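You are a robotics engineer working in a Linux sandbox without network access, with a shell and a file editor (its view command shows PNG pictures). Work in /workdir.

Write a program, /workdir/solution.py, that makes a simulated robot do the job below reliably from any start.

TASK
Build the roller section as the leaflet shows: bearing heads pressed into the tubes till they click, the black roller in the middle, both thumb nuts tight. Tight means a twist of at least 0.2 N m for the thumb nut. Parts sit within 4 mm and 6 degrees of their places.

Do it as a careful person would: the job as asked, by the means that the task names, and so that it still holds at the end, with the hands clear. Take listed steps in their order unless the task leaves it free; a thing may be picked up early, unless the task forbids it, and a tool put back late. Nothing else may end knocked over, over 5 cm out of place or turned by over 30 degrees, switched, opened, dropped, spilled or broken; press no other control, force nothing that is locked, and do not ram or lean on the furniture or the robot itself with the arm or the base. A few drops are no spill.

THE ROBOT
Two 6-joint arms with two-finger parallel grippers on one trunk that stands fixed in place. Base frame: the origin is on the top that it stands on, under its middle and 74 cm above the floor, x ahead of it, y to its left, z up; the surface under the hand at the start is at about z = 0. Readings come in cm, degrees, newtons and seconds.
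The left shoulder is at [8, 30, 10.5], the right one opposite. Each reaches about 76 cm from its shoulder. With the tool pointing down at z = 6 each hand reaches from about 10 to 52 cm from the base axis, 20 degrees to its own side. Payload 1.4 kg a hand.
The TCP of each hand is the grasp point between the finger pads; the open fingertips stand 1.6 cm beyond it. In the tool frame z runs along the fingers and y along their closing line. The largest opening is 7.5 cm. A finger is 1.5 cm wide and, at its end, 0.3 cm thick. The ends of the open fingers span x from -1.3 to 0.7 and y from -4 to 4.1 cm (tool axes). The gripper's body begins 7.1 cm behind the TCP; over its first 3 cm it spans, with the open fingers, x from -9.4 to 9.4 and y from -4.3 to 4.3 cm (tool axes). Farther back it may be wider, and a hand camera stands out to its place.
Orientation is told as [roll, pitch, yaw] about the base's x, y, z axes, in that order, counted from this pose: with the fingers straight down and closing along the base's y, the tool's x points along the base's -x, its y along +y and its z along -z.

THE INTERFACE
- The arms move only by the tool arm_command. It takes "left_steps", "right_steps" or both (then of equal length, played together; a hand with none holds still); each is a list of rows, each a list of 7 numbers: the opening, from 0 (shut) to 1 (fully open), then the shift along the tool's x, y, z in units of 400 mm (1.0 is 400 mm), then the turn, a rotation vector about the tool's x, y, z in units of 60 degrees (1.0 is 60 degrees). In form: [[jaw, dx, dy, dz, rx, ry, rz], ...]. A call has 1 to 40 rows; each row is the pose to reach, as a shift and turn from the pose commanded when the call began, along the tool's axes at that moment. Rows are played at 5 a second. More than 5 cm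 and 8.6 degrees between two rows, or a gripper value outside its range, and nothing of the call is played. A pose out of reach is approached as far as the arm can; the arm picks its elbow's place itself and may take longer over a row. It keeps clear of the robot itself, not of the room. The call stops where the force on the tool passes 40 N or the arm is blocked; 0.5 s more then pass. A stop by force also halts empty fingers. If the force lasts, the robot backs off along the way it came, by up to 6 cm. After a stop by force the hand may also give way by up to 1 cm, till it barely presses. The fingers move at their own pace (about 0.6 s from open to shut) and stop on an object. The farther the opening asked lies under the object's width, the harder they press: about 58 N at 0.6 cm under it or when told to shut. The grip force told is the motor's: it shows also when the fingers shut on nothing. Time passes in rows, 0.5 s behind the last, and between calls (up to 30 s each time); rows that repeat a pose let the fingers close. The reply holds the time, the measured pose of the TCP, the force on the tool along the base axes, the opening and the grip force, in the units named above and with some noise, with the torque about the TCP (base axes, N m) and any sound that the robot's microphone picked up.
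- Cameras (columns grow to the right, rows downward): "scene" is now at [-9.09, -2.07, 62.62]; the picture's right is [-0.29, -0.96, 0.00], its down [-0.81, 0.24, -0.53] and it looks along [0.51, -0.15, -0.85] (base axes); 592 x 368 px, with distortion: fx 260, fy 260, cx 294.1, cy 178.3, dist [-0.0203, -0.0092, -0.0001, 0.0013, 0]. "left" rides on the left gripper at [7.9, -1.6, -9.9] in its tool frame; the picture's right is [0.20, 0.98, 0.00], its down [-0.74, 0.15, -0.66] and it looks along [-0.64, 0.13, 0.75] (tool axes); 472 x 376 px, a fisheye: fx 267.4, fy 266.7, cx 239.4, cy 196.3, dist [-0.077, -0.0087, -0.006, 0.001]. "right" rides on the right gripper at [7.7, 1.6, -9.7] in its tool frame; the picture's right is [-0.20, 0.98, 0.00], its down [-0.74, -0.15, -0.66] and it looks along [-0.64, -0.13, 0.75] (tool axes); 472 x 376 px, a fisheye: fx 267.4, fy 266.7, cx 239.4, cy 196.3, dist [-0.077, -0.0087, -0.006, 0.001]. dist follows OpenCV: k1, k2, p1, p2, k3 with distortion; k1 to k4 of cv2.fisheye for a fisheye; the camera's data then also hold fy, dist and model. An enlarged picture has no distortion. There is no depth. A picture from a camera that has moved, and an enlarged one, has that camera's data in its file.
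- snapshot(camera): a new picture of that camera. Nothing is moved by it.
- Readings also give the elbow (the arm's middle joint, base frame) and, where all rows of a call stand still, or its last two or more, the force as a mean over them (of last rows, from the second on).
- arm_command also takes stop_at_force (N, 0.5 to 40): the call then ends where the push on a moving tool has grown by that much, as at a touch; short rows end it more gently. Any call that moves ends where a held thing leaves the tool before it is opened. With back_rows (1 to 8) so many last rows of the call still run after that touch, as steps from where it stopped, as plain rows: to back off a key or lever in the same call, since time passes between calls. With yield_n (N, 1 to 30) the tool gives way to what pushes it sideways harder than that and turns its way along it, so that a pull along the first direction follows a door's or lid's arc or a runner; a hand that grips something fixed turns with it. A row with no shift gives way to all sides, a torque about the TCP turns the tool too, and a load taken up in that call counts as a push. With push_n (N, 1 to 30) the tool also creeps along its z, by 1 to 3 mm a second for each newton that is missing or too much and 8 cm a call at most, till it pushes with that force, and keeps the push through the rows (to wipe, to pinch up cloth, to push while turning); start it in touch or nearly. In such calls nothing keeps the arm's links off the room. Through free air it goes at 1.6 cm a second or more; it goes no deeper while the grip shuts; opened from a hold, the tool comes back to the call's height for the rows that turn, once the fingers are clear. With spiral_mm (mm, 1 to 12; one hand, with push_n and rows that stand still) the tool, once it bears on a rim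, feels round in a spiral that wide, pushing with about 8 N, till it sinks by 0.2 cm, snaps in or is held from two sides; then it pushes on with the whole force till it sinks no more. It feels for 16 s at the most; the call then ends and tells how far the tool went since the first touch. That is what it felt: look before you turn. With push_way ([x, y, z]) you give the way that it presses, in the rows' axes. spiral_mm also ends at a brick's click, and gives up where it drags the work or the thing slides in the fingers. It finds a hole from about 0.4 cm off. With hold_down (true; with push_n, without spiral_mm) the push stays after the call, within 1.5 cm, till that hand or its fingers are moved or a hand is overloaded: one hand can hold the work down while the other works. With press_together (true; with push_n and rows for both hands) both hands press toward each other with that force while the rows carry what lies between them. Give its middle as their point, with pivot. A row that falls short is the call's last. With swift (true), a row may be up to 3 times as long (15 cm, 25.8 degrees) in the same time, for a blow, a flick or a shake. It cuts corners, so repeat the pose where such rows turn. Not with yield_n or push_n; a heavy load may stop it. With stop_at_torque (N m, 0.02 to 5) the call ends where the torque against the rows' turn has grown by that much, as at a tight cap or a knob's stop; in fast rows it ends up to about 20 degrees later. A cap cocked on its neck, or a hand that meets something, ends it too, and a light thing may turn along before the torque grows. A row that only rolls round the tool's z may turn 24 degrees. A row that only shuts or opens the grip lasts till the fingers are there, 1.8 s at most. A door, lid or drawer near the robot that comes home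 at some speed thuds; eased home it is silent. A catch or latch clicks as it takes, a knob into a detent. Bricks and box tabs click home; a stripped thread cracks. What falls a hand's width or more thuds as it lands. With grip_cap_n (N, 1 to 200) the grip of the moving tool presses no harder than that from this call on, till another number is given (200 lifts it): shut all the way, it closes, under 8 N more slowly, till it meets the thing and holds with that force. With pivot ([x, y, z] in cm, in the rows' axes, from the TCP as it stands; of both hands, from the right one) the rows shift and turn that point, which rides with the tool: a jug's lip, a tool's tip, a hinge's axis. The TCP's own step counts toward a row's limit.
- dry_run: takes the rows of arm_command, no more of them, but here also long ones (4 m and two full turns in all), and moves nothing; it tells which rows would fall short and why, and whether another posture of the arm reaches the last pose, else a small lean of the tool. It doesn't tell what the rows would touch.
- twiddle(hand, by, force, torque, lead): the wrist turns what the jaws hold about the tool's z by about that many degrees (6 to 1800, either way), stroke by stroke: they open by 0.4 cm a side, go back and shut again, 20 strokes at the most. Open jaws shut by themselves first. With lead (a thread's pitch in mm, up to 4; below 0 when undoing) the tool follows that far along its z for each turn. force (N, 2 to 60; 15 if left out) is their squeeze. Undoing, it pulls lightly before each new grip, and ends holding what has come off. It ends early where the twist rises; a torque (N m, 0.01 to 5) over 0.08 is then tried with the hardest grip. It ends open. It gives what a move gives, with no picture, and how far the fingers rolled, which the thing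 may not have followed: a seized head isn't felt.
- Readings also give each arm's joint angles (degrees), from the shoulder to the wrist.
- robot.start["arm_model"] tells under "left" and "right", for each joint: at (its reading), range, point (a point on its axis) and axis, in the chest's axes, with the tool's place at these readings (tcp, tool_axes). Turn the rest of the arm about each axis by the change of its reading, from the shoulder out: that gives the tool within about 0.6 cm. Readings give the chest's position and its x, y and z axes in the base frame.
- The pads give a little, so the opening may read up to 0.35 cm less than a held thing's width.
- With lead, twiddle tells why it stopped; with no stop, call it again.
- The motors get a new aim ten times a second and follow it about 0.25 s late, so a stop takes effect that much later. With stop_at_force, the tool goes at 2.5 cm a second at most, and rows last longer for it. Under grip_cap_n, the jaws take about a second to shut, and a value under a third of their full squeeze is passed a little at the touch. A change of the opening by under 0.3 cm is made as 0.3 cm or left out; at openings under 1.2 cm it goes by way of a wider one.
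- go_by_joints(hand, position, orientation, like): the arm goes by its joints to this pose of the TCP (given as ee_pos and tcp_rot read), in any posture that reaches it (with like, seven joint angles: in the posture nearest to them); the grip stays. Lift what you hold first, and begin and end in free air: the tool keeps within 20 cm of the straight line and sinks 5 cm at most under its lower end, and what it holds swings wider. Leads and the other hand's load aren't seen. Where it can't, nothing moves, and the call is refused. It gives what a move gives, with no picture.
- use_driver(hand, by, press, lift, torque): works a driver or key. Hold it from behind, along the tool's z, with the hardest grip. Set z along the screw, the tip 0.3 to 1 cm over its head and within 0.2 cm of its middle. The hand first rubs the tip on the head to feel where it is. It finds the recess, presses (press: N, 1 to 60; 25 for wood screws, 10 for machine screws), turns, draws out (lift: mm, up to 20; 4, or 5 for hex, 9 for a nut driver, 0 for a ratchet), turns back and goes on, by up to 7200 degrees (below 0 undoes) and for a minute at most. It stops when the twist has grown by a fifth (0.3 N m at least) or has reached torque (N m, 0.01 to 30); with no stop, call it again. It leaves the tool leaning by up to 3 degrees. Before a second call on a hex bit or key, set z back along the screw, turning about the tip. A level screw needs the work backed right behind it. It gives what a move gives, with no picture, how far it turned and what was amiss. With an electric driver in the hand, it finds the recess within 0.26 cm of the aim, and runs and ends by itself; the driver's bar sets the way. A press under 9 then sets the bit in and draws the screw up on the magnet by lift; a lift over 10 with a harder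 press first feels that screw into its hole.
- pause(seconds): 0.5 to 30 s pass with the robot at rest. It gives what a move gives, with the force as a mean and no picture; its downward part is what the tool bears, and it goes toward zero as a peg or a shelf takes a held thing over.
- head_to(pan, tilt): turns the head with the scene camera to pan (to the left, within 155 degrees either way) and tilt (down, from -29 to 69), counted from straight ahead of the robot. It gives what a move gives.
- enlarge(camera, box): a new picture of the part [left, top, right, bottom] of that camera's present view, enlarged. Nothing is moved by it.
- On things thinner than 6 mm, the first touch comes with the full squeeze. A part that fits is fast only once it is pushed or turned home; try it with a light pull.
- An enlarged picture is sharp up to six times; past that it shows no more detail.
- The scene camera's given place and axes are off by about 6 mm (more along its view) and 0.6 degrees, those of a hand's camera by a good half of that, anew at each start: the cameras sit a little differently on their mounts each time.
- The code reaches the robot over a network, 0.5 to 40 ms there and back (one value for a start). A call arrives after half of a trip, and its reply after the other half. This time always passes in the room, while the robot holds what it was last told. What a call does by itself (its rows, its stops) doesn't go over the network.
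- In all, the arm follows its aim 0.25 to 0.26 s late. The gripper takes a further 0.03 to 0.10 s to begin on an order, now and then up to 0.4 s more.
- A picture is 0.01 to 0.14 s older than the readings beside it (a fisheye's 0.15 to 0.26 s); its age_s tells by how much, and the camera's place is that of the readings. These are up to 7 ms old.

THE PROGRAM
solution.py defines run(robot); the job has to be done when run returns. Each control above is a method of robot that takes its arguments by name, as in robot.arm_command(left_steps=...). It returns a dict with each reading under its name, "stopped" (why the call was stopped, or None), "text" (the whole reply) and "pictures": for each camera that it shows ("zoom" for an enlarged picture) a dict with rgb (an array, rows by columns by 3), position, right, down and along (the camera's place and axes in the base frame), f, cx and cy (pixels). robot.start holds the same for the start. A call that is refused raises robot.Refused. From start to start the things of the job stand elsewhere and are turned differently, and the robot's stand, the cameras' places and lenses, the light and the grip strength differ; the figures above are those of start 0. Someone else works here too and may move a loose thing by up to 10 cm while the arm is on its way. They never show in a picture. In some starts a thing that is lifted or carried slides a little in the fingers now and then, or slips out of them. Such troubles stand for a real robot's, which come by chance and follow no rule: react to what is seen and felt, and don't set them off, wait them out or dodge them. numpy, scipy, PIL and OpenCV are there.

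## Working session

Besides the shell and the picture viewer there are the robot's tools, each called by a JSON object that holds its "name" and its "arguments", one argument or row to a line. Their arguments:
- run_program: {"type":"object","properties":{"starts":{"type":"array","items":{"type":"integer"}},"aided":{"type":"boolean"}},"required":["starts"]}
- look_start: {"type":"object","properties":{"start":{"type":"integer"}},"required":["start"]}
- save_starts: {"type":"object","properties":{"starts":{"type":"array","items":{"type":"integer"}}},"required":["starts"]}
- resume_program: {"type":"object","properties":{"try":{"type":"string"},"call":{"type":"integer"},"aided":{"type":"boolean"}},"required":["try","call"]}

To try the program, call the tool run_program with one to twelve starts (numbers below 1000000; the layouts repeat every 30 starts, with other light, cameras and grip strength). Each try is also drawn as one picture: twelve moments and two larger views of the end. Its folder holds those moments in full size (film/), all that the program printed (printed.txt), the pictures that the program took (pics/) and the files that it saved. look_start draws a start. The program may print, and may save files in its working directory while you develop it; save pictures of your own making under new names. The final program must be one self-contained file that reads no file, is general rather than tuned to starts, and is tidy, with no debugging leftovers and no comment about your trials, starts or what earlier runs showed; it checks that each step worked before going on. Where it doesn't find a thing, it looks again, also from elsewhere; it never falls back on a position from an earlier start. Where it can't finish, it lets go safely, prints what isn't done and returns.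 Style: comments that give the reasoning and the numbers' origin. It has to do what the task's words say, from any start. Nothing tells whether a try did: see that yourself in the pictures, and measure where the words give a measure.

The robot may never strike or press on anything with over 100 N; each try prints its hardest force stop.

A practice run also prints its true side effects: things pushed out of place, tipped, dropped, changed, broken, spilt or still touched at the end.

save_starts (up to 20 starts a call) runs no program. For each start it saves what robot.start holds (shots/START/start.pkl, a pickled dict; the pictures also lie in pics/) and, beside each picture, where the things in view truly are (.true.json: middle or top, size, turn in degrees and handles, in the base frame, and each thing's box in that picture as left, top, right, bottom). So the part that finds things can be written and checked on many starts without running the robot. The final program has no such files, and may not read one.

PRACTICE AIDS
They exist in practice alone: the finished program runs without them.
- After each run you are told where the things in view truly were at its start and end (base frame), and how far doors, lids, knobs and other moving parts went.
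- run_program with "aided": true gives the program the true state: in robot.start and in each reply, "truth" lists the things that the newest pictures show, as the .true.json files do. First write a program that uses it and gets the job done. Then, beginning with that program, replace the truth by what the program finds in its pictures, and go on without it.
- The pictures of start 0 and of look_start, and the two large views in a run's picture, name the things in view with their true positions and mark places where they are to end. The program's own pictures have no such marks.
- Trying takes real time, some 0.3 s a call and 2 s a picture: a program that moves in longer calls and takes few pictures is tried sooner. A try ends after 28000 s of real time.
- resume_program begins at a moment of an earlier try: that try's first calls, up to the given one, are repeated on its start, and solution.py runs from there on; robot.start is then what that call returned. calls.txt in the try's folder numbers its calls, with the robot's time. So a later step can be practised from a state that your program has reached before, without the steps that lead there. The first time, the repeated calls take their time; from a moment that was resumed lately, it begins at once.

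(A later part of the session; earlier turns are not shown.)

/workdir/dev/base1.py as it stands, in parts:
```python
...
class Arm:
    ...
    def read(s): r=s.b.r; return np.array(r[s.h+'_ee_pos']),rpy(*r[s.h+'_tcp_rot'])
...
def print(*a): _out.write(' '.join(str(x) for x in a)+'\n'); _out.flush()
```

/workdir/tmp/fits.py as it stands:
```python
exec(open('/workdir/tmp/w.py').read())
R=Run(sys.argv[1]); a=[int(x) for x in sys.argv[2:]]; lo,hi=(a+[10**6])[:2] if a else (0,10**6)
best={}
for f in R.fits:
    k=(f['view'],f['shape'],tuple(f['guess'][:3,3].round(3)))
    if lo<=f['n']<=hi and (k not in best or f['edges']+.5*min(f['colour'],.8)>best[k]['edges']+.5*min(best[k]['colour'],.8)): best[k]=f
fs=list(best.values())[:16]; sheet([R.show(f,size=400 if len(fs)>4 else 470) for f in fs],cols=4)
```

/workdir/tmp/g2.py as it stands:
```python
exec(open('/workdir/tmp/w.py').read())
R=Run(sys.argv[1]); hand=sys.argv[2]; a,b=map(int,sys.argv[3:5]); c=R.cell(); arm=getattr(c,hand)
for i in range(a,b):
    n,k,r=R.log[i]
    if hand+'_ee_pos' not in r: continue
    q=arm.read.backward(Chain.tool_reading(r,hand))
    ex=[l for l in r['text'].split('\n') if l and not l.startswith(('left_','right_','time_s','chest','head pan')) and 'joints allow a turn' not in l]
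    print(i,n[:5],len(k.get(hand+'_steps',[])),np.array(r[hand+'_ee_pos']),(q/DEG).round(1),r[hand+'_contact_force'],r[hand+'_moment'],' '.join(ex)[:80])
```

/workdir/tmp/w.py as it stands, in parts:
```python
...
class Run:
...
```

```bash
cd /workdir; sed -n '/\[382|701\] pick/,/\[394|720\] SETBACK/p' runs/027_start14/out.txt | cut -c1-220;  sed -n '/\[300|541\] pick/,/\[318|582\] SETBACK/p' runs/027_start14/out.txt | cut -c1-220; OMP_NUM_THREADS=1 python tmp/g2.py 027_start14 right 383 393; OMP_NUM_THREADS=1 python tmp/fits.py 027_start14 384 388
```

```text
[382|701] pick right bearing head [ 46.4  -38.92   3.1 ] 0.80 3.62 [-0.5   0.    2.62] [ 0.5   0.   -0.87]
[385|706]   sight bearing head 0.96 0.88 155 [ 0.09 -0.07  0.09] 0.53 err[ 0.49 -0.49  0.09] t0
[387|711]    settle 0.89 [ 0.59 -0.03  0.66]
[388|712]    settle 0.81 [ 0.53 -0.04  0.6 ]
[389|713]    settle 0.79 [ 0.52 -0.05  0.59]
[390|714]    settle 0.78 [ 0.49 -0.13  0.59]
[391|715]   took bearing head 0.00 1.00 [-0.46  0.13 -0.58]
[394|720] SETBACK the fingers missed the bearing head
[300|541] pick right bearing head [ 38.43 -31.12   3.09] 0.80 3.49 [-0.5   0.    2.62] [ 0.5   0.   -0.87]
[303|554]   sight bearing head 0.95 0.86 153 [ 0.07 -0.01  0.01] 0.09 err[ 0.5  -0.43 -0.01] t0
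[305|558]    settle 0.20 [ 0.11 -0.07  0.15]
[306|559]    settle 0.07 [-0.04 -0.02 -0.06]
[307|560]   took bearing head 0.87 1.00 [0.04 0.02 0.06]
[310|564]   sight bearing head 0.95 0.92 134 [-0.01  0.02  0.01] 0.18 err[ 0.49 -0.36  0.03] t1
[310|564] pick left black tube [30.53  9.04  3.75] 1.34 2.90 [0. 0. 3.] [-0.94  0.   -0.34]
[313|572]   sight black tube 0.81 1.00 145 [ 0.06 -0.12 -0.19] 0.74 err[ 0.5  -0.48 -0.14] t90
[315|576]    settle 0.12 [-0.04 -0.11  0.02]
[316|578]   took black tube 4.95 5.00 [ 0.03  0.11 -0.02]
[317|580]   > arm_command stopped in row 12 (left hand): the held thing left the tool; the commanded pose is now the measured one
[318|582] SETBACK the left arm stopped: stopped in row 12 (left hand): the held thing left the tool; the commanded pose is now the measured one
383 arm_c 17 [ 42.99 -37.21   8.01] [-11.4   9.6  15.7  39.   -1.5   8.6] [2.3, -1.3, 1.3] [0.04, 0.07, -0.01] 
384 pause 0 [ 43.02 -37.22   8.02] [-11.4   9.6  15.6  39.   -1.5   8.6] [2.6, 0.3, -0.4] [-0.01, -0.02, -0.01] 
386 arm_c 6 [ 44.69 -38.22   6.37] [-12.2  13.1  15.7  33.9  -1.6   8.1] [1.2, 0.6, 0.6] [0.04, 0.0, 0.02] 
387 arm_c 9 [ 45.27 -38.1    4.25] [-11.9  15.8  17.2  30.   -1.7   8.1] [-2.4, 0.1, 5.8] [0.13, 0.01, 0.02] 
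388 arm_c 2 [ 45.29 -38.17   4.31] [-12.1  15.8  17.   30.1  -1.5   8.1] [-3.1, 0.8, 2.1] [0.0, -0.03, -0.03] 
389 arm_c 2 [ 45.32 -38.23   4.33] [-12.1  15.8  17.   30.   -1.3   7.9] [-1.7, -0.7, 0.9] [0.0, 0.04, -0.02] 
390 arm_c 2 [ 45.34 -38.16   4.33] [-12.2  15.8  17.1  29.9  -1.    7.9] [-1.0, 0.4, -0.2] [-0.02, 0.0, 0.01] 
391 arm_c 2 [ 45.36 -38.17   4.34] [-12.2  15.8  17.   30.   -1.    7.8] [-0.5, 0.0, -0.9] [-0.01, 0.0, -0.01] 
392 arm_c 3 [ 45.33 -38.19   4.28] [-12.2  15.8  17.1  29.8  -1.1   7.9] [-0.5, 0.6, 4.4] [0.02, 0.06, 0.03] 
```

View /workdir/tmp/m.png

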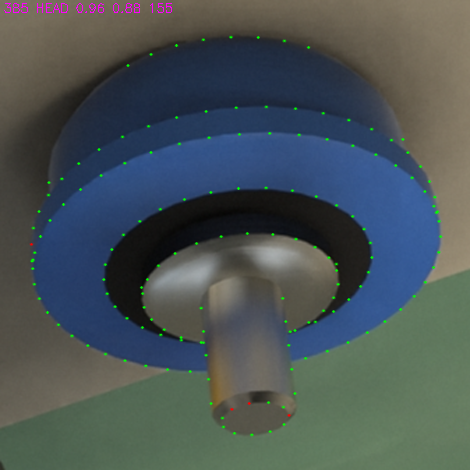

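```bash
cd /workdir; grep -v "settle\|  >\|sight\|twist\|  stroke\|descent" runs/027_start17/out.txt | sed -n '/done 3/,$p' | cut -c1-190 | sed 's/  */ /g' | head -70
```

```text
[593|1062] CHECKPOINT done 3
[602|1069] frame 0.98 [37.35 8.59 0.09] [-1. 0.06 -0. ]
[602|1069] pick right side guide [ 28.18 -25.69 2.44] 1.56 6.11 [-1.3 0. -0. ] [1. 0. 0.]
[608|1110] took side guide 1.74 1.80 [ 0.03 -0.05 -0.01]
[611|1114] hover right side guide 5.11 [16. -1. 1.2] [0.71 0.71 0. ] [-0.06 0.05 -1. ]
[613|1118] SETBACK the right arm stopped: stopped in row 5 (right hand): the held thing left the tool; the commanded pose is now the measured one
[625|1126] frame 0.98 [37.35 8.59 0.09] [-1. 0.06 -0. ]
[625|1126] found side guide 1.34 [ 29.16 -21.16 2.38] err[-0.24 -0.06 0.28] t90
[625|1126] pick right side guide [ 29.31 -21.25 2.14] 2.26 40.00 [-0. -1.6 -0. ] [0. 1. 0.]
[634|1169] took side guide 2.33 2.40 [-0.05 -0.09 -0.16]
[637|1173] hand over right side guide 1.80 1.00 [ 41.06 -27.24 45.19 10.25 -5.04 34.39] [-47.69 -11.02 48.41 -17.79 -17.99 -25.63] [-0.69 0. -3.87] [0.98 0. 0.17]
[649|1196] took side guide 0.00 1.80 [-0.58 -0.04 0.38]
[652|1201] SETBACK the fingers missed the side guide
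[665|1216] frame 0.98 [37.36 8.59 0.08] [-1. 0.06 -0. ]
[665|1216] hand over right side guide 1.61 1.00 [51.05 -4.22 24.28 3.02 -3.03 16.59] [-36.81 -34.95 67.2 -25.94 -4.86 -21.23] [-0.69 0. -3.87] [0.98 0. 0.17]
[677|1266] took side guide 0.00 1.80 [-0.51 -0.22 0.27]
[680|1272] SETBACK the fingers missed the side guide
[693|1286] frame 0.98 [37.35 8.58 0.09] [-1. 0.06 -0. ]
[693|1286] hand over right side guide 1.63 1.00 [ 33.67 -14.1 52.09 -36.24 7.09 26.41] [-42.77 -10.62 40.21 -12.7 -5.31 0.2 ] [-0.69 0. -3.87] [0.98 0. 0.17]
[695|1321] SETBACK the right arm stopped: stopped in row 11 (right hand): the held thing left the tool; the commanded pose is now the measured one
[707|1329] frame 0.99 [37.34 8.59 0.09] [-1. 0.06 -0. ]
[707|1329] found side guide 1.38 [ 52.07 -12.14 1.71] err[ 0.17 -0.04 -0.09] t98
[707|1329] pick right side guide [ 35.1 -37.01 1.05] 2.92 40.00 [0. 1. 0.] [-0. -1. -0.]
[713|1369] took side guide 2.37 2.40 [-0.08 0.05 0.03]
[716|1373] hand over right side guide 1.73 1.00 [ 62.02 -3.62 53.44 -57.19 -13.13 35.86] [-49.76 -48.05 46.99 29.07 9.46 0.95] [-0.69 0. 3.87] [ 0.98 -0. -0.17]
[728|1396] took side guide 1.74 1.80 [-0.08 -0.15 0.07]
[734|1403] hover left side guide 0.57 [37.8 16.78 6.19] [-1. 0.06 -0. ] [ 0.16 -0.01 -0.99]
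[764|1448] CHECKPOINT done 4
[773|1454] frame 0.97 [37.35 8.64 0.09] [-1. 0.06 -0. ]
[773|1454] SETBACK no hand can get at the side guide
[783|1486] frame 0.97 [37.36 8.64 0.08] [-1. 0.06 -0. ]
[783|1486] SETBACK no hand can get at the side guide
[793|1518] frame 0.97 [37.34 8.64 0.1 ] [-1. 0.06 -0. ]
[793|1518] SETBACK no hand can get at the side guide
[803|1551] frame 0.97 [37.35 8.64 0.09] [-1. 0.06 -0. ]
[803|1551] SETBACK no hand can get at the side guide
[813|1583] frame 0.98 [37.34 8.63 0.1 ] [-1. 0.06 -0. ]
[813|1583] SETBACK no hand can get at the side guide
[823|1615] frame 0.97 [37.34 8.63 0.1 ] [-1. 0.06 -0. ]
[823|1615] pick left side guide [ 51.9 -12.11 1.89] 12.62 40.00 [0. 1.53 7.29] [-0. -0.77 -0.64]
[832|1661] took side guide 2.33 2.40 [-0.21 -0.34 0.18]
[835|1665] hand over left side guide 2.10 1.00 [-50.67 1.61 41.97 -47.29 5.76 -28.81] [ 19.25 -14.15 33.33 -14.78 7.48 30.14] [ 0.61 0. -3.4 ] [-0.87 0. -0.5 ]
[845|1685] took side guide 1.74 1.80 [-0.04 0.04 0.06]
[851|1692] hover right side guide 1.21 [36.88 0.45 6.2 ] [-1. 0.06 -0. ] [ 0.51 -0.04 -0.86]
[873|1731] CHECKPOINT done 5
[882|1737] frame 0.92 [37.34 8.62 0.11] [-1. 0.06 -0. ]
[882|1737] pick left thumb nut [30.36 39.54 2.12] 2.09 1.86 [-0.17 0. 2.23] [ 0.17 0. -0.98]
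[891|1780] took thumb nut 2.52 2.62 [-0.12 -0.14 -0.05]
[894|1784] hover left thumb nut 1.11 [34.06 17.03 8.1 ] [-0. 0. 1.] [ 0.18 -0.05 -0.98]
[915|1812] touch 8.76
[931|1833] touch 8.71
[943|1849] touch 8.49
[952|1862] touch 8.72
[964|1878] touch 8.11
[969|1884] CHECKPOINT nut on
[969|1884] strokes left 244.00 0.07 [34.06 17.03 7.4 ]
[972|1888] strokes left 244.00 0.31 [34.04 17.08 7.43]
[1139|2169] CHECKPOINT done 6
[1148|2174] frame 0.96 [37.35 8.63 0.09] [-1. 0.06 -0. ]
[1148|2174] pick left thumb nut [22.64 46.39 1.14] 4.16 3.46 [-0.44 0. 2.47] [ 0.34 0. -0.94]
[1157|2217] took thumb nut 1.00 2.62 [0.37 0.81 0.72]
[1160|2222] SETBACK the fingers missed the thumb nut
[1171|2228] frame 0.96 [37.34 8.62 0.09] [-1. 0.06 -0. ]
[1171|2228] found frame 1.13 [44.45 41.74 2.61] 
[1171|2228] found thumb nut 1.10 [36.29 -1.89 1.74] err[ 2.19 -18.89 -6.56] t0
[1171|2228] found frame 1.23 [38.21 34.21 0.53] 
[1171|2228] pick left thumb nut [36.58 -1.9 1.33] 3.91 34.48 [1.3 0. 1.25] [-1. 0. -0.]
[1178|2278] found thumb nut 0.95 [36.1 -0.89 2.93] err[ 2. -17.89 -5.37] t0
[1178|2278] pick right thumb nut [36.1 -0.89 2.93] 4.88 40.00 [1.28 0. 1.48] [-0.98 0. -0.17]
[1184|2299] found thumb nut 1.17 [42.14 6.71 1.89] err[ 8.04 -10.29 -6.41] t0
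```

```bash
cd /workdir; grep -B7 "SETBACK the left arm stopped: fell" runs/027_start5/out.txt | cut -c1-330; grep -h "touch\|strokes" runs/027_start*/out.txt | awk '{$1="";printf "%s;",$0} /strokes/{print ""}' | cut -c1-200 | grep touch; grep "twist\|stroke " runs/027_start8/out.txt | sed -n '60,90p' | cut -c1-150
```

```text
[981|1732]    settle 1.26 [ 0.07  0.02 -1.25]
[982|1733]    settle 0.76 [-0.01 -0.07 -0.75]
[983|1734]    settle 0.39 [-0.02 -0.07 -0.38]
[985|1736]    twist 2 0.56 0.32 [0.01 0.02 0.41]
[986|1738]    twist 4 0.72 0.48 [0.05 0.01 0.43]
[986|1738]   stroke 2220.00 2 0.25 err[0.34 0.27 0.  ] t0 err[0.29 0.19 0.1 ] t0
[990|1744]   > arm_command left hand out of reach, approached as far as the arm can: row 7 (row 7: joint 4 at its end (1 is at the shoulder); short by 0.7 cm and 0.0 degrees)
[991|1746] SETBACK the left arm stopped: fell short
 touch 8.63; touch 8.23; strokes right 240.00 0.00 [ 29.38 -10.11 7.3 ];
 touch 8.94; touch 8.63; touch 8.35; strokes right 128.00 20.00 [45.9 -2.88 7.3 ];
 touch 8.76; touch 8.71; touch 8.49; touch 8.72; touch 8.11; strokes left 244.00 0.07 [34.06 17.03 7.4 ];
 touch 8.05; touch 8.73; touch 8.74; touch 8.71; touch 8.68; touch 8.10; strokes left 136.00 20.06 [40.61 0.23 7.4 ];
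 touch 8.76; touch 8.08; strokes right 168.00 9.92 [ 42.66 -16.97 7.41];
 touch 8.70; touch 8.24; strokes left 152.00 10.00 [34.97 -0.64 7.39];
 touch 8.63; touch 8.14; strokes left 160.00 10.00 [33.94 1.97 7.4 ];
 touch 8.60; touch 7.90; strokes right 148.00 14.96 [ 43.04 -13.6 7.41];
 touch 8.65; touch 8.03; strokes right 244.00 0.07 [27.73 -4.8 7.36];
 touch 8.70; touch 8.74; touch 8.34; strokes right 244.00 0.08 [ 35.09 -21.23 7.39];
[854|1604]    twist 66 0.26 0.02 [-0.01 -0.07  0.03]
[854|1604]   stroke 1440.00 0 0.24 err[ 0.03  0.   -0.24] t0 err[-0.08 -0.03  0.06] t0
[860|1615]    twist 2 0.26 0.02 [-0.09 -0.03 -0.03]
[861|1616]    twist 10 0.25 0.01 [-0.04 -0.03 -0.02]
[862|1618]    twist 18 0.23 -0.01 [-0.    0.04 -0.05]
[863|1620]    twist 26 0.22 -0.02 [ 0.05  0.02 -0.07]
[864|1622]    twist 34 0.20 -0.03 [ 0.06  0.02 -0.05]
[865|1624]    twist 42 0.23 -0.01 [ 0.13 -0.07 -0.06]
[866|1626]    twist 50 0.24 0.00 [ 0.08 -0.14 -0.08]
[867|1628]    twist 58 0.29 0.05 [ 0.05 -0.16 -0.1 ]
[868|1629]    twist 66 0.18 -0.05 [ 0.04 -0.14 -0.08]
[868|1629]   stroke 1680.00 0 0.23 err[ 0.03  0.   -0.14] t0 err[-0.08 -0.03  0.06] t0
[874|1640]    twist 2 0.23 -0.01 [-0.08  0.   -0.05]
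[875|1642]    twist 10 0.19 -0.05 [-0.04  0.   -0.07]
[876|1644]    twist 18 0.17 -0.06 [-0.    0.01 -0.06]
[877|1646]    twist 26 0.22 -0.01 [ 0.    0.03 -0.09]
[878|1648]    twist 34 0.25 0.02 [ 0.04  0.01 -0.07]
[879|1650]    twist 42 0.26 0.03 [ 0.09 -0.05 -0.07]
[880|1652]    twist 50 0.29 0.06 [ 0.09 -0.11 -0.11]
[881|1654]    twist 58 0.21 -0.03 [ 0.05 -0.15 -0.11]
[882|1655]    twist 66 0.20 -0.03 [ 0.04 -0.15 -0.11]
[882|1655]   stroke 1920.00 0 0.23 err[ 0.03  0.   -0.14] t0 err[-0.08 -0.03  0.06] t0
[888|1666]    twist 2 0.19 -0.04 [-0.07  0.    0.05]
[889|1668]    twist 10 0.21 -0.02 [0.01 0.01 0.05]
[890|1670]    twist 18 0.26 0.03 [-0.    0.03  0.03]
[891|1672]    twist 26 0.22 -0.01 [0.03 0.04 0.02]
[892|1674]    twist 34 0.18 -0.05 [ 0.09 -0.03  0.03]
[893|1676]    twist 42 0.28 0.05 [ 0.1  -0.07  0.01]
[894|1678]    twist 50 0.26 0.03 [ 0.08 -0.13  0.01]
[895|1680]    twist 58 0.26 0.03 [ 0.02 -0.12 -0.01]
[896|1681]    twist 66 0.29 0.06 [ 0.   -0.12 -0.01]
```

```bash
cd /workdir; grep -v "settle\|  >\|sight\|twist\|  stroke\|descent" runs/027_start17/out.txt | sed -n '/^\[1184|2299\] found/,$p' | cut -c1-190 | sed 's/  */ /g' | head -34; cat > tmp/h2.py <<'EOF'
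exec(open('/workdir/tmp/w.py').read())
R=Run(sys.argv[1]); fs=sorted(glob.glob(R.dir+'/survey*.png'),key=lambda f:int(f.split('survey')[-1][:-4]))
calls={}
for f in R.fits: calls.setdefault(f['view'],f['n'])
n=int(sys.argv[2]); v=max(k for k,c in calls.items() if c<=n); f=[f for f in fs if int(f.split('survey')[-1][:-4])>v][0]; print(f)
cv2.imwrite('/workdir/tmp/m.png',cv2.resize(cv2.imread(f),None,fx=.7,fy=.7,interpolation=cv2.INTER_AREA))
EOF
OMP_NUM_THREADS=1 python tmp/h2.py 027_start17 1160
```

```text
[1184|2299] found thumb nut 1.17 [42.14 6.71 1.89] err[ 8.04 -10.29 -6.41] t0
[1184|2299] SETBACK no hand can get at the thumb nut
[1196|2314] frame 0.96 [37.35 8.63 0.09] [-1. 0.06 -0. ]
[1196|2314] SETBACK no hand can get at the thumb nut
[1206|2346] frame 0.96 [37.35 8.63 0.09] [-1. 0.06 -0. ]
[1206|2346] SETBACK no hand can get at the thumb nut
[1216|2379] frame 0.96 [37.35 8.63 0.09] [-1. 0.06 -0. ]
[1216|2379] SETBACK no hand can get at the thumb nut
[1226|2411] frame 0.96 [37.34 8.62 0.1 ] [-1. 0.06 -0. ]
[1226|2411] found thumb nut 1.24 [24.04 46.27 1.74] err[-10.06 29.27 -6.56] t0
[1226|2411] pick left thumb nut [24.34 46.71 1.14] 4.48 5.01 [-0.64 0. 2.02] [ 0.64 0. -0.77]
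[1235|2453] took thumb nut 2.55 2.62 [ 0.12 -0.64 0.16]
[1238|2457] hover left thumb nut 4.03 [40.61 0.23 8.1 ] [-0. 0. 1.] [ 0.49 -0.37 -0.79]
[1259|2488] touch 8.05
[1271|2506] touch 8.73
[1292|2537] touch 8.74
[1301|2552] touch 8.71
[1322|2583] touch 8.68
[1343|2611] touch 8.10
[1348|2618] CHECKPOINT nut on
[1348|2618] strokes left 136.00 20.06 [40.61 0.23 7.4 ]
[1351|2621] strokes left 136.00 20.20 [40.61 0.26 7.54]
[1560|2949] CHECKPOINT done 7
[1569|2955] real 6519.28 cpu 1964.67
/workdir/runs/027_start17/survey166.png
```

View /workdir/tmp/m.png

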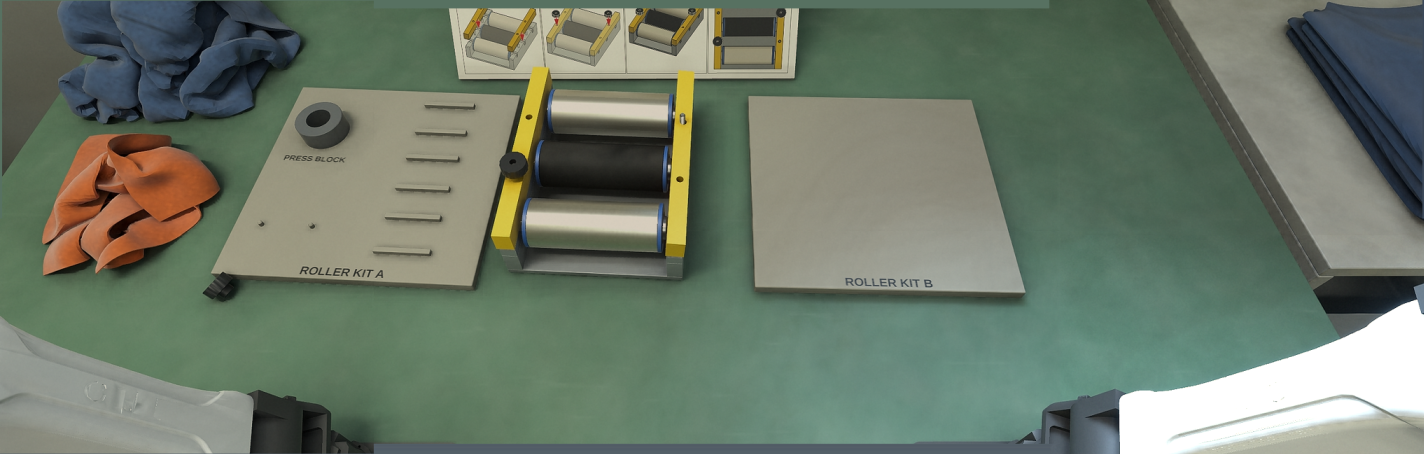

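```bash
cd /workdir && ls -la src/ dev/ tmp/ | head -120 && wc -l src/*.py && cat mk.sh
```

```text
dev/:
total 92
drwxr-xr-x  2 agent agent 4096 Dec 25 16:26 .
drwxr-xr-x 10 agent agent 4096 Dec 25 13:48 ..
-rw-r--r--  1 agent agent 1750 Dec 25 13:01 base0.py
-rw-r--r--  1 agent agent 3289 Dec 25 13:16 base1.py
-rw-r--r--  1 agent agent 1677 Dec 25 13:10 cam.py
-rw-r--r--  1 agent agent 4933 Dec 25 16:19 dbg.py
-rw-r--r--  1 agent agent 1085 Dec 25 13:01 e1.py
-rw-r--r--  1 agent agent 1176 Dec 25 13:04 e2.py
-rw-r--r--  1 agent agent 1080 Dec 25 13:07 e3.py
-rw-r--r--  1 agent agent 1464 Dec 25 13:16 e4.py
-rw-r--r--  1 agent agent 1431 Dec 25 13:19 e5.py
-rw-r--r--  1 agent agent 1282 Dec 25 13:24 e6.py
-rw-r--r--  1 agent agent 1719 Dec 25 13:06 kin.py
-rw-r--r--  1 agent agent    0 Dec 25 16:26 x0.py
-rw-r--r--  1 agent agent 2091 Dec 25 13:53 x1.py
-rw-r--r--  1 agent agent  933 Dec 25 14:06 x2.py
-rw-r--r--  1 agent agent  286 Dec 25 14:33 x3.py
-rw-r--r--  1 agent agent 1452 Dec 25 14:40 x4.py
-rw-r--r--  1 agent agent 1419 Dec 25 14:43 x5.py
-rw-r--r--  1 agent agent  458 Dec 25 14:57 x6.py
-rw-r--r--  1 agent agent  262 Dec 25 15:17 x7.py
-rw-r--r--  1 agent agent 1219 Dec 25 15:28 x8.py
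-rw-r--r--  1 agent agent 1271 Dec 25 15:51 x9.py

src/:
total 136
drwxr-xr-x  2 agent agent  4096 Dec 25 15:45 .
drwxr-xr-x 10 agent agent  4096 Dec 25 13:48 ..
-rw-r--r--  1 agent agent   539 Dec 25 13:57 p0_head.py
-rw-r--r--  1 agent agent  2626 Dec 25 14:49 p1_geo.py
-rw-r--r--  1 agent agent 11209 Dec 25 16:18 p2_shapes.py
-rw-r--r--  1 agent agent 11894 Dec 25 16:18 p3_vision.py
-rw-r--r--  1 agent agent  5810 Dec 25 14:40 p4_kin.py
-rw-r--r--  1 agent agent  7244 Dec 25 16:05 p5_find.py
-rw-r--r--  1 agent agent  3392 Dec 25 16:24 p5b_kinds.py
-rw-r--r--  1 agent agent 16109 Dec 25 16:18 p6_arm.py
-rw-r--r--  1 agent agent 16904 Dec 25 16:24 p7_cell.py
-rw-r--r--  1 agent agent 18591 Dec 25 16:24 p8_hands.py
-rw-r--r--  1 agent agent 17834 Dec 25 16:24 p9_job.py

tmp/:
total 138744
drwxr-xr-x  3 agent agent     4096 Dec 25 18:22 .
drwxr-xr-x 10 agent agent     4096 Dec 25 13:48 ..
-rw-r--r--  1 agent agent     1029 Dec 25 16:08 a.txt
-rw-r--r--  1 agent agent      934 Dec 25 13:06 a1.py
-rw-r--r--  1 agent agent     2814 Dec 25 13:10 a2.py
-rw-r--r--  1 agent agent     2933 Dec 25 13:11 a3.py
-rw-r--r--  1 agent agent     1457 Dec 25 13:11 a4.py
-rw-r--r--  1 agent agent     1567 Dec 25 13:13 a5.py
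-rw-r--r--  1 agent agent     1017 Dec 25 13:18 a6.py
-rw-r--r--  1 agent agent     2484 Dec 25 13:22 a7.py
-rw-r--r--  1 agent agent      780 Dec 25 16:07 b.txt
-rw-r--r--  1 agent agent      428 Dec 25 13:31 b1.py
-rw-r--r--  1 agent agent      690 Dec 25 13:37 b2.py
-rw-r--r--  1 agent agent     1136 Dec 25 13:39 b3.py
-rw-r--r--  1 agent agent      959 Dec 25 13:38 b4.py
-rw-r--r--  1 agent agent     1285 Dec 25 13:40 b5.py
-rw-r--r--  1 agent agent      874 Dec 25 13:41 b6.py
-rw-r--r--  1 agent agent     1909 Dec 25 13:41 b7.py
-rw-r--r--  1 agent agent     1182 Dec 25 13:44 b8.py
-rw-r--r--  1 agent agent      447 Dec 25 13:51 c1.py
-rw-r--r--  1 agent agent     1278 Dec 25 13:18 cal0.py
-rw-r--r--  1 agent agent      675 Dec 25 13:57 d1.py
-rw-r--r--  1 agent agent      905 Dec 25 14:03 d2.py
-rw-r--r--  1 agent agent     2262 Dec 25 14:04 d3.py
-rw-r--r--  1 agent agent     1044 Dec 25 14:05 d4.py
-rw-r--r--  1 agent agent     1917 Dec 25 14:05 d5.py
-rw-r--r--  1 agent agent     1718 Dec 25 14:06 d6.py
-rw-r--r--  1 agent agent      356 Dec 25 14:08 d7.py
-rw-r--r--  1 agent agent      172 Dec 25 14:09 d8.py
-rw-r--r--  1 agent agent     1017 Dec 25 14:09 d9.py
-rw-r--r--  1 agent agent     1160 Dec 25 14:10 e1.py
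-rw-r--r--  1 agent agent     1066 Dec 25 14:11 e2.py
-rw-r--r--  1 agent agent     1395 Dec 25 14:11 e3.py
-rw-r--r--  1 agent agent      378 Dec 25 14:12 e4.py
-rw-r--r--  1 agent agent     1755 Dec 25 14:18 e5.py
-rw-r--r--  1 agent agent      193 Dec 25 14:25 f1.py
-rw-r--r--  1 agent agent     1269 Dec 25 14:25 f2.py
-rw-r--r--  1 agent agent     1677 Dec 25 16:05 f3.py
-rw-r--r--  1 agent agent     4640 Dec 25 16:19 fake.py
-rw-r--r--  1 agent agent      456 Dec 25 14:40 fits.py
-rw-r--r--  1 agent agent 36911454 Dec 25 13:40 fv.pkl
-rw-r--r--  1 agent agent      538 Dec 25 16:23 g1.py
-rw-r--r--  1 agent agent      575 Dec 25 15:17 g2.py
-rw-r--r--  1 agent agent      686 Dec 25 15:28 g3.py
-rw-r--r--  1 agent agent      245 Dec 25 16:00 g4.py
-rw-r--r--  1 agent agent      698 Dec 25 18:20 h1.py
-rw-r--r--  1 agent agent      445 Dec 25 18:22 h2.py
-rw-r--r--  1 agent agent   106406 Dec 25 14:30 inv0.pkl
-rw-r--r--  1 agent agent   106726 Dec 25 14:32 inv13.pkl
-rw-r--r--  1 agent agent   105827 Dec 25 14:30 inv14.pkl
-rw-r--r--  1 agent agent   106022 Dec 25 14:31 inv17.pkl
-rw-r--r--  1 agent agent   106022 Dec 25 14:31 inv18.pkl
-rw-r--r--  1 agent agent   106566 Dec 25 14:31 inv2.pkl
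-rw-r--r--  1 agent agent   105987 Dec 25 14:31 inv8.pkl
-rw-r--r--  1 agent agent      331 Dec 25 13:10 lib.py
-rw-r--r--  1 agent agent   687237 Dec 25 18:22 m.png
-rw-r--r--  1 agent agent  1542037 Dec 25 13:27 m2.png
-rw-r--r--  1 agent agent  1855982 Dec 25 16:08 ma.png
-rw-r--r--  1 agent agent  1368200 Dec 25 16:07 mb.png
-rw-r--r--  1 agent agent      679 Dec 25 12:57 mont.py
-rw-r--r--  1 agent agent      620 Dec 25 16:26 o1.txt
-rw-r--r--  1 agent agent      610 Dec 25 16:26 o2.txt
-rw-r--r--  1 agent agent 37116797 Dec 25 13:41 ov.pkl
-rw-r--r--  1 agent agent   118589 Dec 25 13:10 pnp.pkl
-rw-r--r--  1 agent agent    52184 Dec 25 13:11 pnp2.pkl
-rw-r--r--  1 agent agent   473555 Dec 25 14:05 seg.pkl
drwxr-xr-x  2 agent agent     4096 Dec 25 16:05 src_v1
-rw-r--r--  1 agent agent      649 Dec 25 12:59 tr.py
-rw-r--r--  1 agent agent     4628 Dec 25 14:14 v.py
-rw-r--r--  1 agent agent     2061 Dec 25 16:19 w.py
-rw-r--r--  1 agent agent 60946873 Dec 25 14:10 zooms.pkl
    22 src/p0_head.py
    82 src/p1_geo.py
   206 src/p2_shapes.py
   219 src/p3_vision.py
   108 src/p4_kin.py
   143 src/p5_find.py
    62 src/p5b_kinds.py
   327 src/p6_arm.py
   307 src/p7_cell.py
   349 src/p8_hands.py
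   334 src/p9_job.py
  2159 total
#!/bin/bash
# mk.sh main.py [checkpoint.pkl] : development build
cd /workdir; cat src/p[0-9]*.py "$1" > solution.py
if [ -n "$2" ]; then python -c "
import base64,zlib,sys; print('RESUME=',base64.b64encode(zlib.compress(open('$2','rb').read())))" >> solution.py; fi
cat dev/dbg.py >> solution.py; python -m py_compile solution.py; wc -l solution.py
```

```bash
cd /workdir && cat src/p0*.py src/p1*.py src/p2*.py
```

```text
"""Build the roller section with two arms.

Lengths are in cm, angles in radians, forces in N. A pose is a 4 x 4 matrix in the base frame.
"""
import copy

import cv2
import numpy as np
from scipy.optimize import least_squares
from scipy.sparse.csgraph import dijkstra
from scipy.spatial.distance import cdist
from scipy.spatial.transform import Rotation

DEG = np.pi / 180
X, Y, Z = np.eye(3)
RANDOM = np.random.default_rng(0)


class Setback(Exception):
    """A step did not go as planned; it is tried anew from what is seen then."""


# ---------------------------------------------------------------- poses

def pose(place=(0, 0, 0), turn=(0, 0, 0)):
    """Poses from places and rotation vectors; both may be arrays of them."""
    place, turn = np.broadcast_arrays(np.asarray(place, float), np.asarray(turn, float))
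    out = np.zeros(place.shape[:-1] + (4, 4))
    out[..., :3, :3] = Rotation.from_rotvec(turn.reshape(-1, 3).copy()).as_matrix().reshape(turn.shape + (3,))
    out[..., :3, 3] = place
    out[..., 3, 3] = 1
    return out


def spin(axis, angles):
    return pose(turn=np.multiply.outer(angles, axis))


def inverse(T):
    return np.linalg.inv(T)


def carry(T, points):
    """Points (n x 3) given in the frame T, in the outer frame; T may be an array of poses."""
    return points @ np.swapaxes(T[..., :3, :3], -1, -2) + T[..., None, :3, 3]


def rotvec(R):
    return Rotation.from_matrix(R.reshape(-1, 3, 3)).as_rotvec().reshape(R.shape[:-2] + (3,))


def nudged(T, step):
    """T shifted by step[:3] and turned about its own origin by step[3:], in the outer axes."""
    out = pose(turn=step[..., 3:]) @ T
    out[..., :3, 3] = T[..., :3, 3] + step[..., :3]
    return out


def gap(T, base):
    """The step that nudges base to T."""
    turn = rotvec(T[..., :3, :3] @ np.swapaxes(base[..., :3, :3], -1, -2))
    return np.concatenate([T[..., :3, 3] - base[..., :3, 3], turn], -1)


def shifted(T, by):
    return pose(by) @ T


def norm(v):
    return np.sqrt(np.einsum('...i,...i', v, v))


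def unit(v):
    return v / (norm(v)[..., None] + 1e-12)


def angle(a, b):
    return np.arccos(np.clip(np.sum(unit(a) * unit(b), -1), -1, 1))


def pointed(T, direction):
    """T turned the shortest way so that its z axis lies along direction."""
    axis = np.cross(T[:3, 2], direction) + 1e-9 * T[:3, 0]
    return nudged(T, np.r_[0, 0, 0, unit(axis) * angle(T[:3, 2], direction)])


def nearest_turn(T, like):
    """T turned about its own z axis so that it is most like another pose."""
    return shifted(pointed(like, T[:3, 2]), T[:3, 3] - like[:3, 3])


def spread(shift, degrees, axes=None):
    """Covariance of a pose from its standard deviations, along the axes of the pose `axes` if given."""
    cov = np.diag(np.r_[np.broadcast_to(shift, 3), np.broadcast_to(degrees, 3) * DEG] ** 2)
    both = np.kron(np.eye(2), np.eye(3) if axes is None else axes[:3, :3])
    return both @ cov @ both.T


def slopes(function, at, step=1e-4):
    """Jacobian by differences; the derivatives run along the last axis."""
    base = function(at)
    return np.stack([(function(at + step * e) - base) / step for e in np.eye(len(at))], -1)


# ---------------------------------------------------------------- shapes

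def box(xs, ys, zs, tint=None):
    low, high = np.array([xs, ys, zs], float).T
    return (low + high) / 2, (high - low) / 2, False, tint


def rod(radius, zs, tint=None, at=(0, 0)):
    return np.r_[at, np.mean(zs)], np.array([radius, radius, (zs[1] - zs[0]) / 2]), True, tint


def circle(count):
    turns = (np.arange(count) + .5) * 2 * np.pi / count
    return np.c_[np.cos(turns), np.sin(turns), np.zeros(count)]


def between(a, b, pitch):
    """Points about `pitch` apart on a line, leaving out its ends."""
    a, b = np.asarray(a, float), np.asarray(b, float)
    count = max(1, int(round(norm(b - a) / pitch)))
    return a + np.outer((np.arange(count) + .5) / count, b - a)


def box_lines(centre, half):
    return [(centre + half * (a * p + b * q - r), centre + half * (a * p + b * q + r))
            for p, q, r in ((X, Y, Z), (Y, Z, X), (Z, X, Y)) for a in (-1, 1) for b in (-1, 1)]


class Shape:
    """Boxes and upright rods, with the edges that show in a picture: lines, rings and the rods' outlines.

    A ring is (radius, z) about the shape's z axis. Edges are sampled `pitch` apart.
    """

    def __init__(self, solids, rings=(), lines=(), pitch=.5):
        self.solids, self.rings, self.lines, self.pitch = list(solids), list(rings), list(lines), pitch
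        self.centres, self.halves, self.round = (np.array([s[i] for s in solids]) for i in range(3))
        points, ways = [np.zeros((0, 3))], [np.zeros((0, 3))]
        for radius, z in rings:
            out = circle(int(2 * np.pi * radius / pitch) + 4)
            points.append(radius * out + z * Z)
            ways.append(np.cross(Z, out))
        for a, b in lines:
            points.append(between(a, b, pitch))
            ways.append(np.tile(unit(np.subtract(b, a)), (len(points[-1]), 1)))
        self.points, self.ways = np.vstack(points), np.vstack(ways)
        patches = [self._surface(*solid[:3]) for solid in solids]
        self.skin = np.vstack(patches)
        self.tints = np.repeat([solid[3] for solid in solids], [len(p) for p in patches])
        self.low, self.high = (self.centres - self.halves).min(0), (self.centres + self.halves).max(0)
        self.middle, self.size = (self.low + self.high) / 2, norm(self.high - self.low)
        self.ends = np.array([self.low, self.high]) * Z

    def _surface(self, centre, half, is_round):
        pitch = 2 * self.pitch
        if is_round:
            out = half[0] * circle(int(2 * np.pi * half[0] / pitch) + 3)
            rims = [out + z for z in between(-half * Z, half * Z, pitch)]
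            return centre + np.vstack(rims + [.85 * out + side * half * Z for side in (-1, 1)])
        faces = [side * half * r + a + between(-half * q, half * q, pitch)
                 for p, q, r in ((X, Y, Z), (Y, Z, X), (Z, X, Y)) for side in (-1, 1)
                 for a in between(-half * p, half * p, pitch)]
        return centre + np.vstack(faces)

    def distance(self, points):
        """Signed distance of points, given in the shape's frame."""
        best = np.inf
        for centre, half, is_round, _ in self.solids:
            d = np.abs(points - centre)
            if is_round:
                d = np.stack([np.hypot(d[..., 0], d[..., 1]), d[..., 2]], -1) - half[1:]
            else:
                d = d - half
            best = np.minimum(best, norm(np.maximum(d, 0)) + np.minimum(d.max(-1), 0))
        return best

    def hides(self, eye, points, shrink=.02):
        """Whether the shape stands between the eye and each point."""
        start, half = eye - self.centres, np.maximum(self.halves - shrink, .01)
        way = (points - eye)[:, None] + 1e-9
        ends = (np.stack([-half, half])[:, None] - start) / way
        enter, leave = ends.min(0).max(-1), ends.max(0).min(-1)
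        a, b = (way[..., :2] ** 2).sum(-1), (way[..., :2] * start[:, :2]).sum(-1)
        root = np.sqrt(np.maximum(b * b - a * ((start[:, :2] ** 2).sum(-1) - half[:, 0] ** 2), 0))
        enter = np.where(self.round, np.maximum(enter, (-b - root) / a), enter)
        leave = np.where(self.round, np.minimum(leave, (-b + root) / a), leave)
        return (np.maximum(enter, 0) < np.minimum(leave, 1)).any(1)

    def outline(self, eye):
        """Points and directions of the edges that the shape itself does not hide from the eye."""
        points, ways = [self.points], [self.ways]
        for centre, half in zip(self.centres[self.round], self.halves[self.round]):
            toward = (eye - centre) * (X + Y)
            if norm(toward) > 1.5 * half[0]:
                near = half[0] / norm(toward)
                for side in (-1, 1):
                    foot = centre + half[0] * (near * unit(toward)
                                               + side * np.sqrt(1 - near ** 2) * np.cross(Z, unit(toward)))
                    points.append(between(foot - half * Z, foot + half * Z, self.pitch))
                    ways.append(np.tile(Z, (len(points[-1]), 1)))
        points, ways = np.vstack(points), np.vstack(ways)
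        keep = ~self.hides(eye, points) & (np.abs(np.sum(ways * unit(points - eye), 1)) < .95)
        return points[keep], ways[keep]


class Assembly:
    """Shapes at fixed poses, which serve together as one shape."""

    def __init__(self, parts):
        self.parts = [(shape, T, inverse(T)) for shape, T in parts]
        self.points = np.vstack([carry(T, shape.points) for shape, T, _ in self.parts])
        self.skin = np.vstack([carry(T, shape.skin) for shape, T, _ in self.parts])
        self.tints = np.concatenate([shape.tints for shape, *_ in self.parts])
        self.low, self.high = (f(np.vstack([self.points, self.skin]), 0) for f in (np.min, np.max))
        self.middle, self.size = (self.low + self.high) / 2, norm(self.high - self.low)

    def distance(self, points):
        return np.min([shape.distance(carry(back, points)) for shape, _, back in self.parts], 0)

    def hides(self, eye, points, shrink=.02):
        return np.any([shape.hides(carry(back, eye[None])[0], carry(back, points), shrink)
                       for shape, _, back in self.parts], 0)

    def outline(self, eye):
        edges = [(T, *shape.outline(carry(back, eye[None])[0])) for shape, T, back in self.parts]
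        points = np.vstack([carry(T, points) for T, points, _ in edges])
        keep = ~self.hides(eye, points)
        return points[keep], np.vstack([ways @ T[:3, :3].T for T, _, ways in edges])[keep]


# The kit's measures, taken from enlarged pictures of its parts.
# Frame: x runs along its walls; it is the same when turned by half a turn.
WALL_TOP, WALL_IN, WALL_OUT, FRAME_END, FEET, PLATE = 4.9, 7.4, 9.0, 11.25, .18, .7
NOTCH_PITCH, NOTCH_HALF, NOTCH_FLOOR, NOTCH_BEVEL = 7.5, .55, 3.5, .3
STUD, STUD_TOP, PIN_TOP = np.array([3.75, -8.2, 0]), 8.6, 6.35


def frame_shape():
    profile = [(-FRAME_END, FEET), (-FRAME_END, WALL_TOP)]
    for middle in NOTCH_PITCH * np.arange(-1, 2):
        flank = [(NOTCH_HALF + NOTCH_BEVEL, WALL_TOP), (NOTCH_HALF, WALL_TOP - NOTCH_BEVEL), (NOTCH_HALF, NOTCH_FLOOR)]
        profile += [(middle - x, z) for x, z in flank] + [(middle + x, z) for x, z in flank[::-1]]
    profile += [(FRAME_END, WALL_TOP), (FRAME_END, FEET)]
    length = (-FRAME_END, FRAME_END)
    solids, lines = [box(length, (-WALL_OUT, WALL_OUT), (FEET, PLATE), 'plain')], []
    for side in (-1, 1):
        across = sorted((side * WALL_IN, side * WALL_OUT))
        solids.append(box(length, across, (FEET, NOTCH_FLOOR), 'plain'))
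        for middle in NOTCH_PITCH * np.arange(-1.5, 2):
            ends = middle + np.array([-1, 1]) * (NOTCH_PITCH / 2 - NOTCH_HALF)
            solids.append(box(np.clip(ends, *length), across, (NOTCH_FLOOR, WALL_TOP - NOTCH_BEVEL)))
            ends -= np.array([-1, 1]) * NOTCH_BEVEL
            solids.append(box(np.clip(ends, *length), across, (WALL_TOP - NOTCH_BEVEL, WALL_TOP), 'plain'))
        solids.append(rod(.28, (WALL_TOP, STUD_TOP), at=side * STUD[:2]))
        solids.append(rod(.3, (WALL_TOP, PIN_TOP - .2), at=side * STUD[:2] * (-1, 1)))
        for y in across:
            lines += [((a[0], y, a[1]), (b[0], y, b[1])) for a, b in zip(profile, profile[1:])]
        lines += [((x, across[0], z), (x, across[1], z)) for x, z in profile[1:-1]]
        lines += [((-FRAME_END, side * y, z), (FRAME_END, side * y, z)) for y, z in ((WALL_OUT, FEET), (WALL_IN, PLATE))]
        lines += [((side * FRAME_END, -y, z), (side * FRAME_END, y, z)) for y, z in ((WALL_OUT, FEET), (WALL_IN, PLATE))]
    return Shape(solids, lines=lines, pitch=.8)


FRAME = frame_shape()
# Head: z runs from the plug to the axle, from the face of the flange that meets the tube.
PLUG, FLANGE, HUB_TOP, AXLE_TOP, AXLE_RADIUS = 1.4, .35, .8, 2.45, .5
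HEAD_RODS = [(2.5, (0, FLANGE), 'blue'), (1.2, (FLANGE, HUB_TOP - .1), None), (AXLE_RADIUS, (HUB_TOP - .1, AXLE_TOP - .1), None)]
HEAD_RINGS = [(2.5, 0), (2.5, FLANGE), (1.65, FLANGE + .06), (1.2, HUB_TOP - .1), (.4, AXLE_TOP)]
HEAD = Shape([rod(*part) for part in HEAD_RODS] + [rod(2.24, (.2 - PLUG, 0), 'blue'), rod(2., (-PLUG, .2 - PLUG))],
             rings=HEAD_RINGS + [(2.02, -PLUG)], pitch=.35)
TUBE_RADIUS, TUBE_END = 2.5, 6.5


def roller_shape(tint, heads):
    """A tube with no head, with one at its +z end, or with two."""
    solids, rings = [rod(TUBE_RADIUS, (-TUBE_END, TUBE_END), tint)], []
    for end in (1, -1)[:heads]:
        solids += [rod(radius, np.sort(end * (TUBE_END + np.array(zs))), tint) for radius, zs, tint in HEAD_RODS]
        rings += [(radius, end * (TUBE_END + z)) for radius, z in HEAD_RINGS]
    for end in (1, -1)[heads:]:
        rings += [(TUBE_RADIUS, end * TUBE_END), (2.28, end * TUBE_END)]
    return Shape(solids, rings, pitch=.45)


STEEL, BLACK = ([roller_shape(tint, heads) for heads in range(3)] for tint in ('pale', 'dark'))
# Guide: z runs along it, x along its two holes.
GUIDE_HALF = np.array([1.2, .9, 11.25])
GUIDE = Shape([box(*np.outer(GUIDE_HALF, (-1, 1)), 'yellow')], lines=box_lines(np.zeros(3), GUIDE_HALF) + [
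    (centre + .35 * a[[2, 0, 1]], centre + .35 * b[[2, 0, 1]])
    for centre in (x * X + z * Z for x in (-1.2, 1.2) for z in (-3.75, 3.75))
    for a, b in zip(circle(10), np.roll(circle(10), 1, 0))])
# Nut: z runs from its collar to its knurled head, from the collar's face.
NUT_RADIUS, NUT_COLLAR, NUT_TOP = 1.31, .7, 1.8
NUT = Shape([rod(NUT_RADIUS, (NUT_COLLAR, NUT_TOP), 'dark'), rod(.69, (0, NUT_COLLAR), 'dark')],
            rings=[(NUT_RADIUS, NUT_COLLAR), (NUT_RADIUS, NUT_TOP), (.69, 0), (.34, 0), (.34, NUT_TOP)], pitch=.25)
BOARD_TOP = 1.2
BOARD = Shape([box((-13, 13), (-13.5, 13.5), (0, BOARD_TOP), 'plain')],
              lines=box_lines(BOARD_TOP / 2 * Z, np.array([13, 13.5, BOARD_TOP / 2])), pitch=1.5)
# The leaflet, an A3 sheet on a board that leans back; the survey shows its lowest strip.
LEAFLET_LEAN = 28.5
LEAFLET_FOOT = Shape([box((0, .3), (-21.3, 21.3), (0, 8), 'pale')], pitch=1., lines=[
    (-21.3 * Y, 21.3 * Y), *((y * Y, y * Y + 8 * Z) for y in (-21.3, 21.3))])
LEAFLET = Shape([box((-.3, 15), (-21.6, 21.6), (-8, 30))], pitch=9)
BLOCK = Shape([rod(2.5, (0, 2.4), 'plain')], rings=[(2.5, 0), (2.5, 2.4), (1.3, 2.4)])
```

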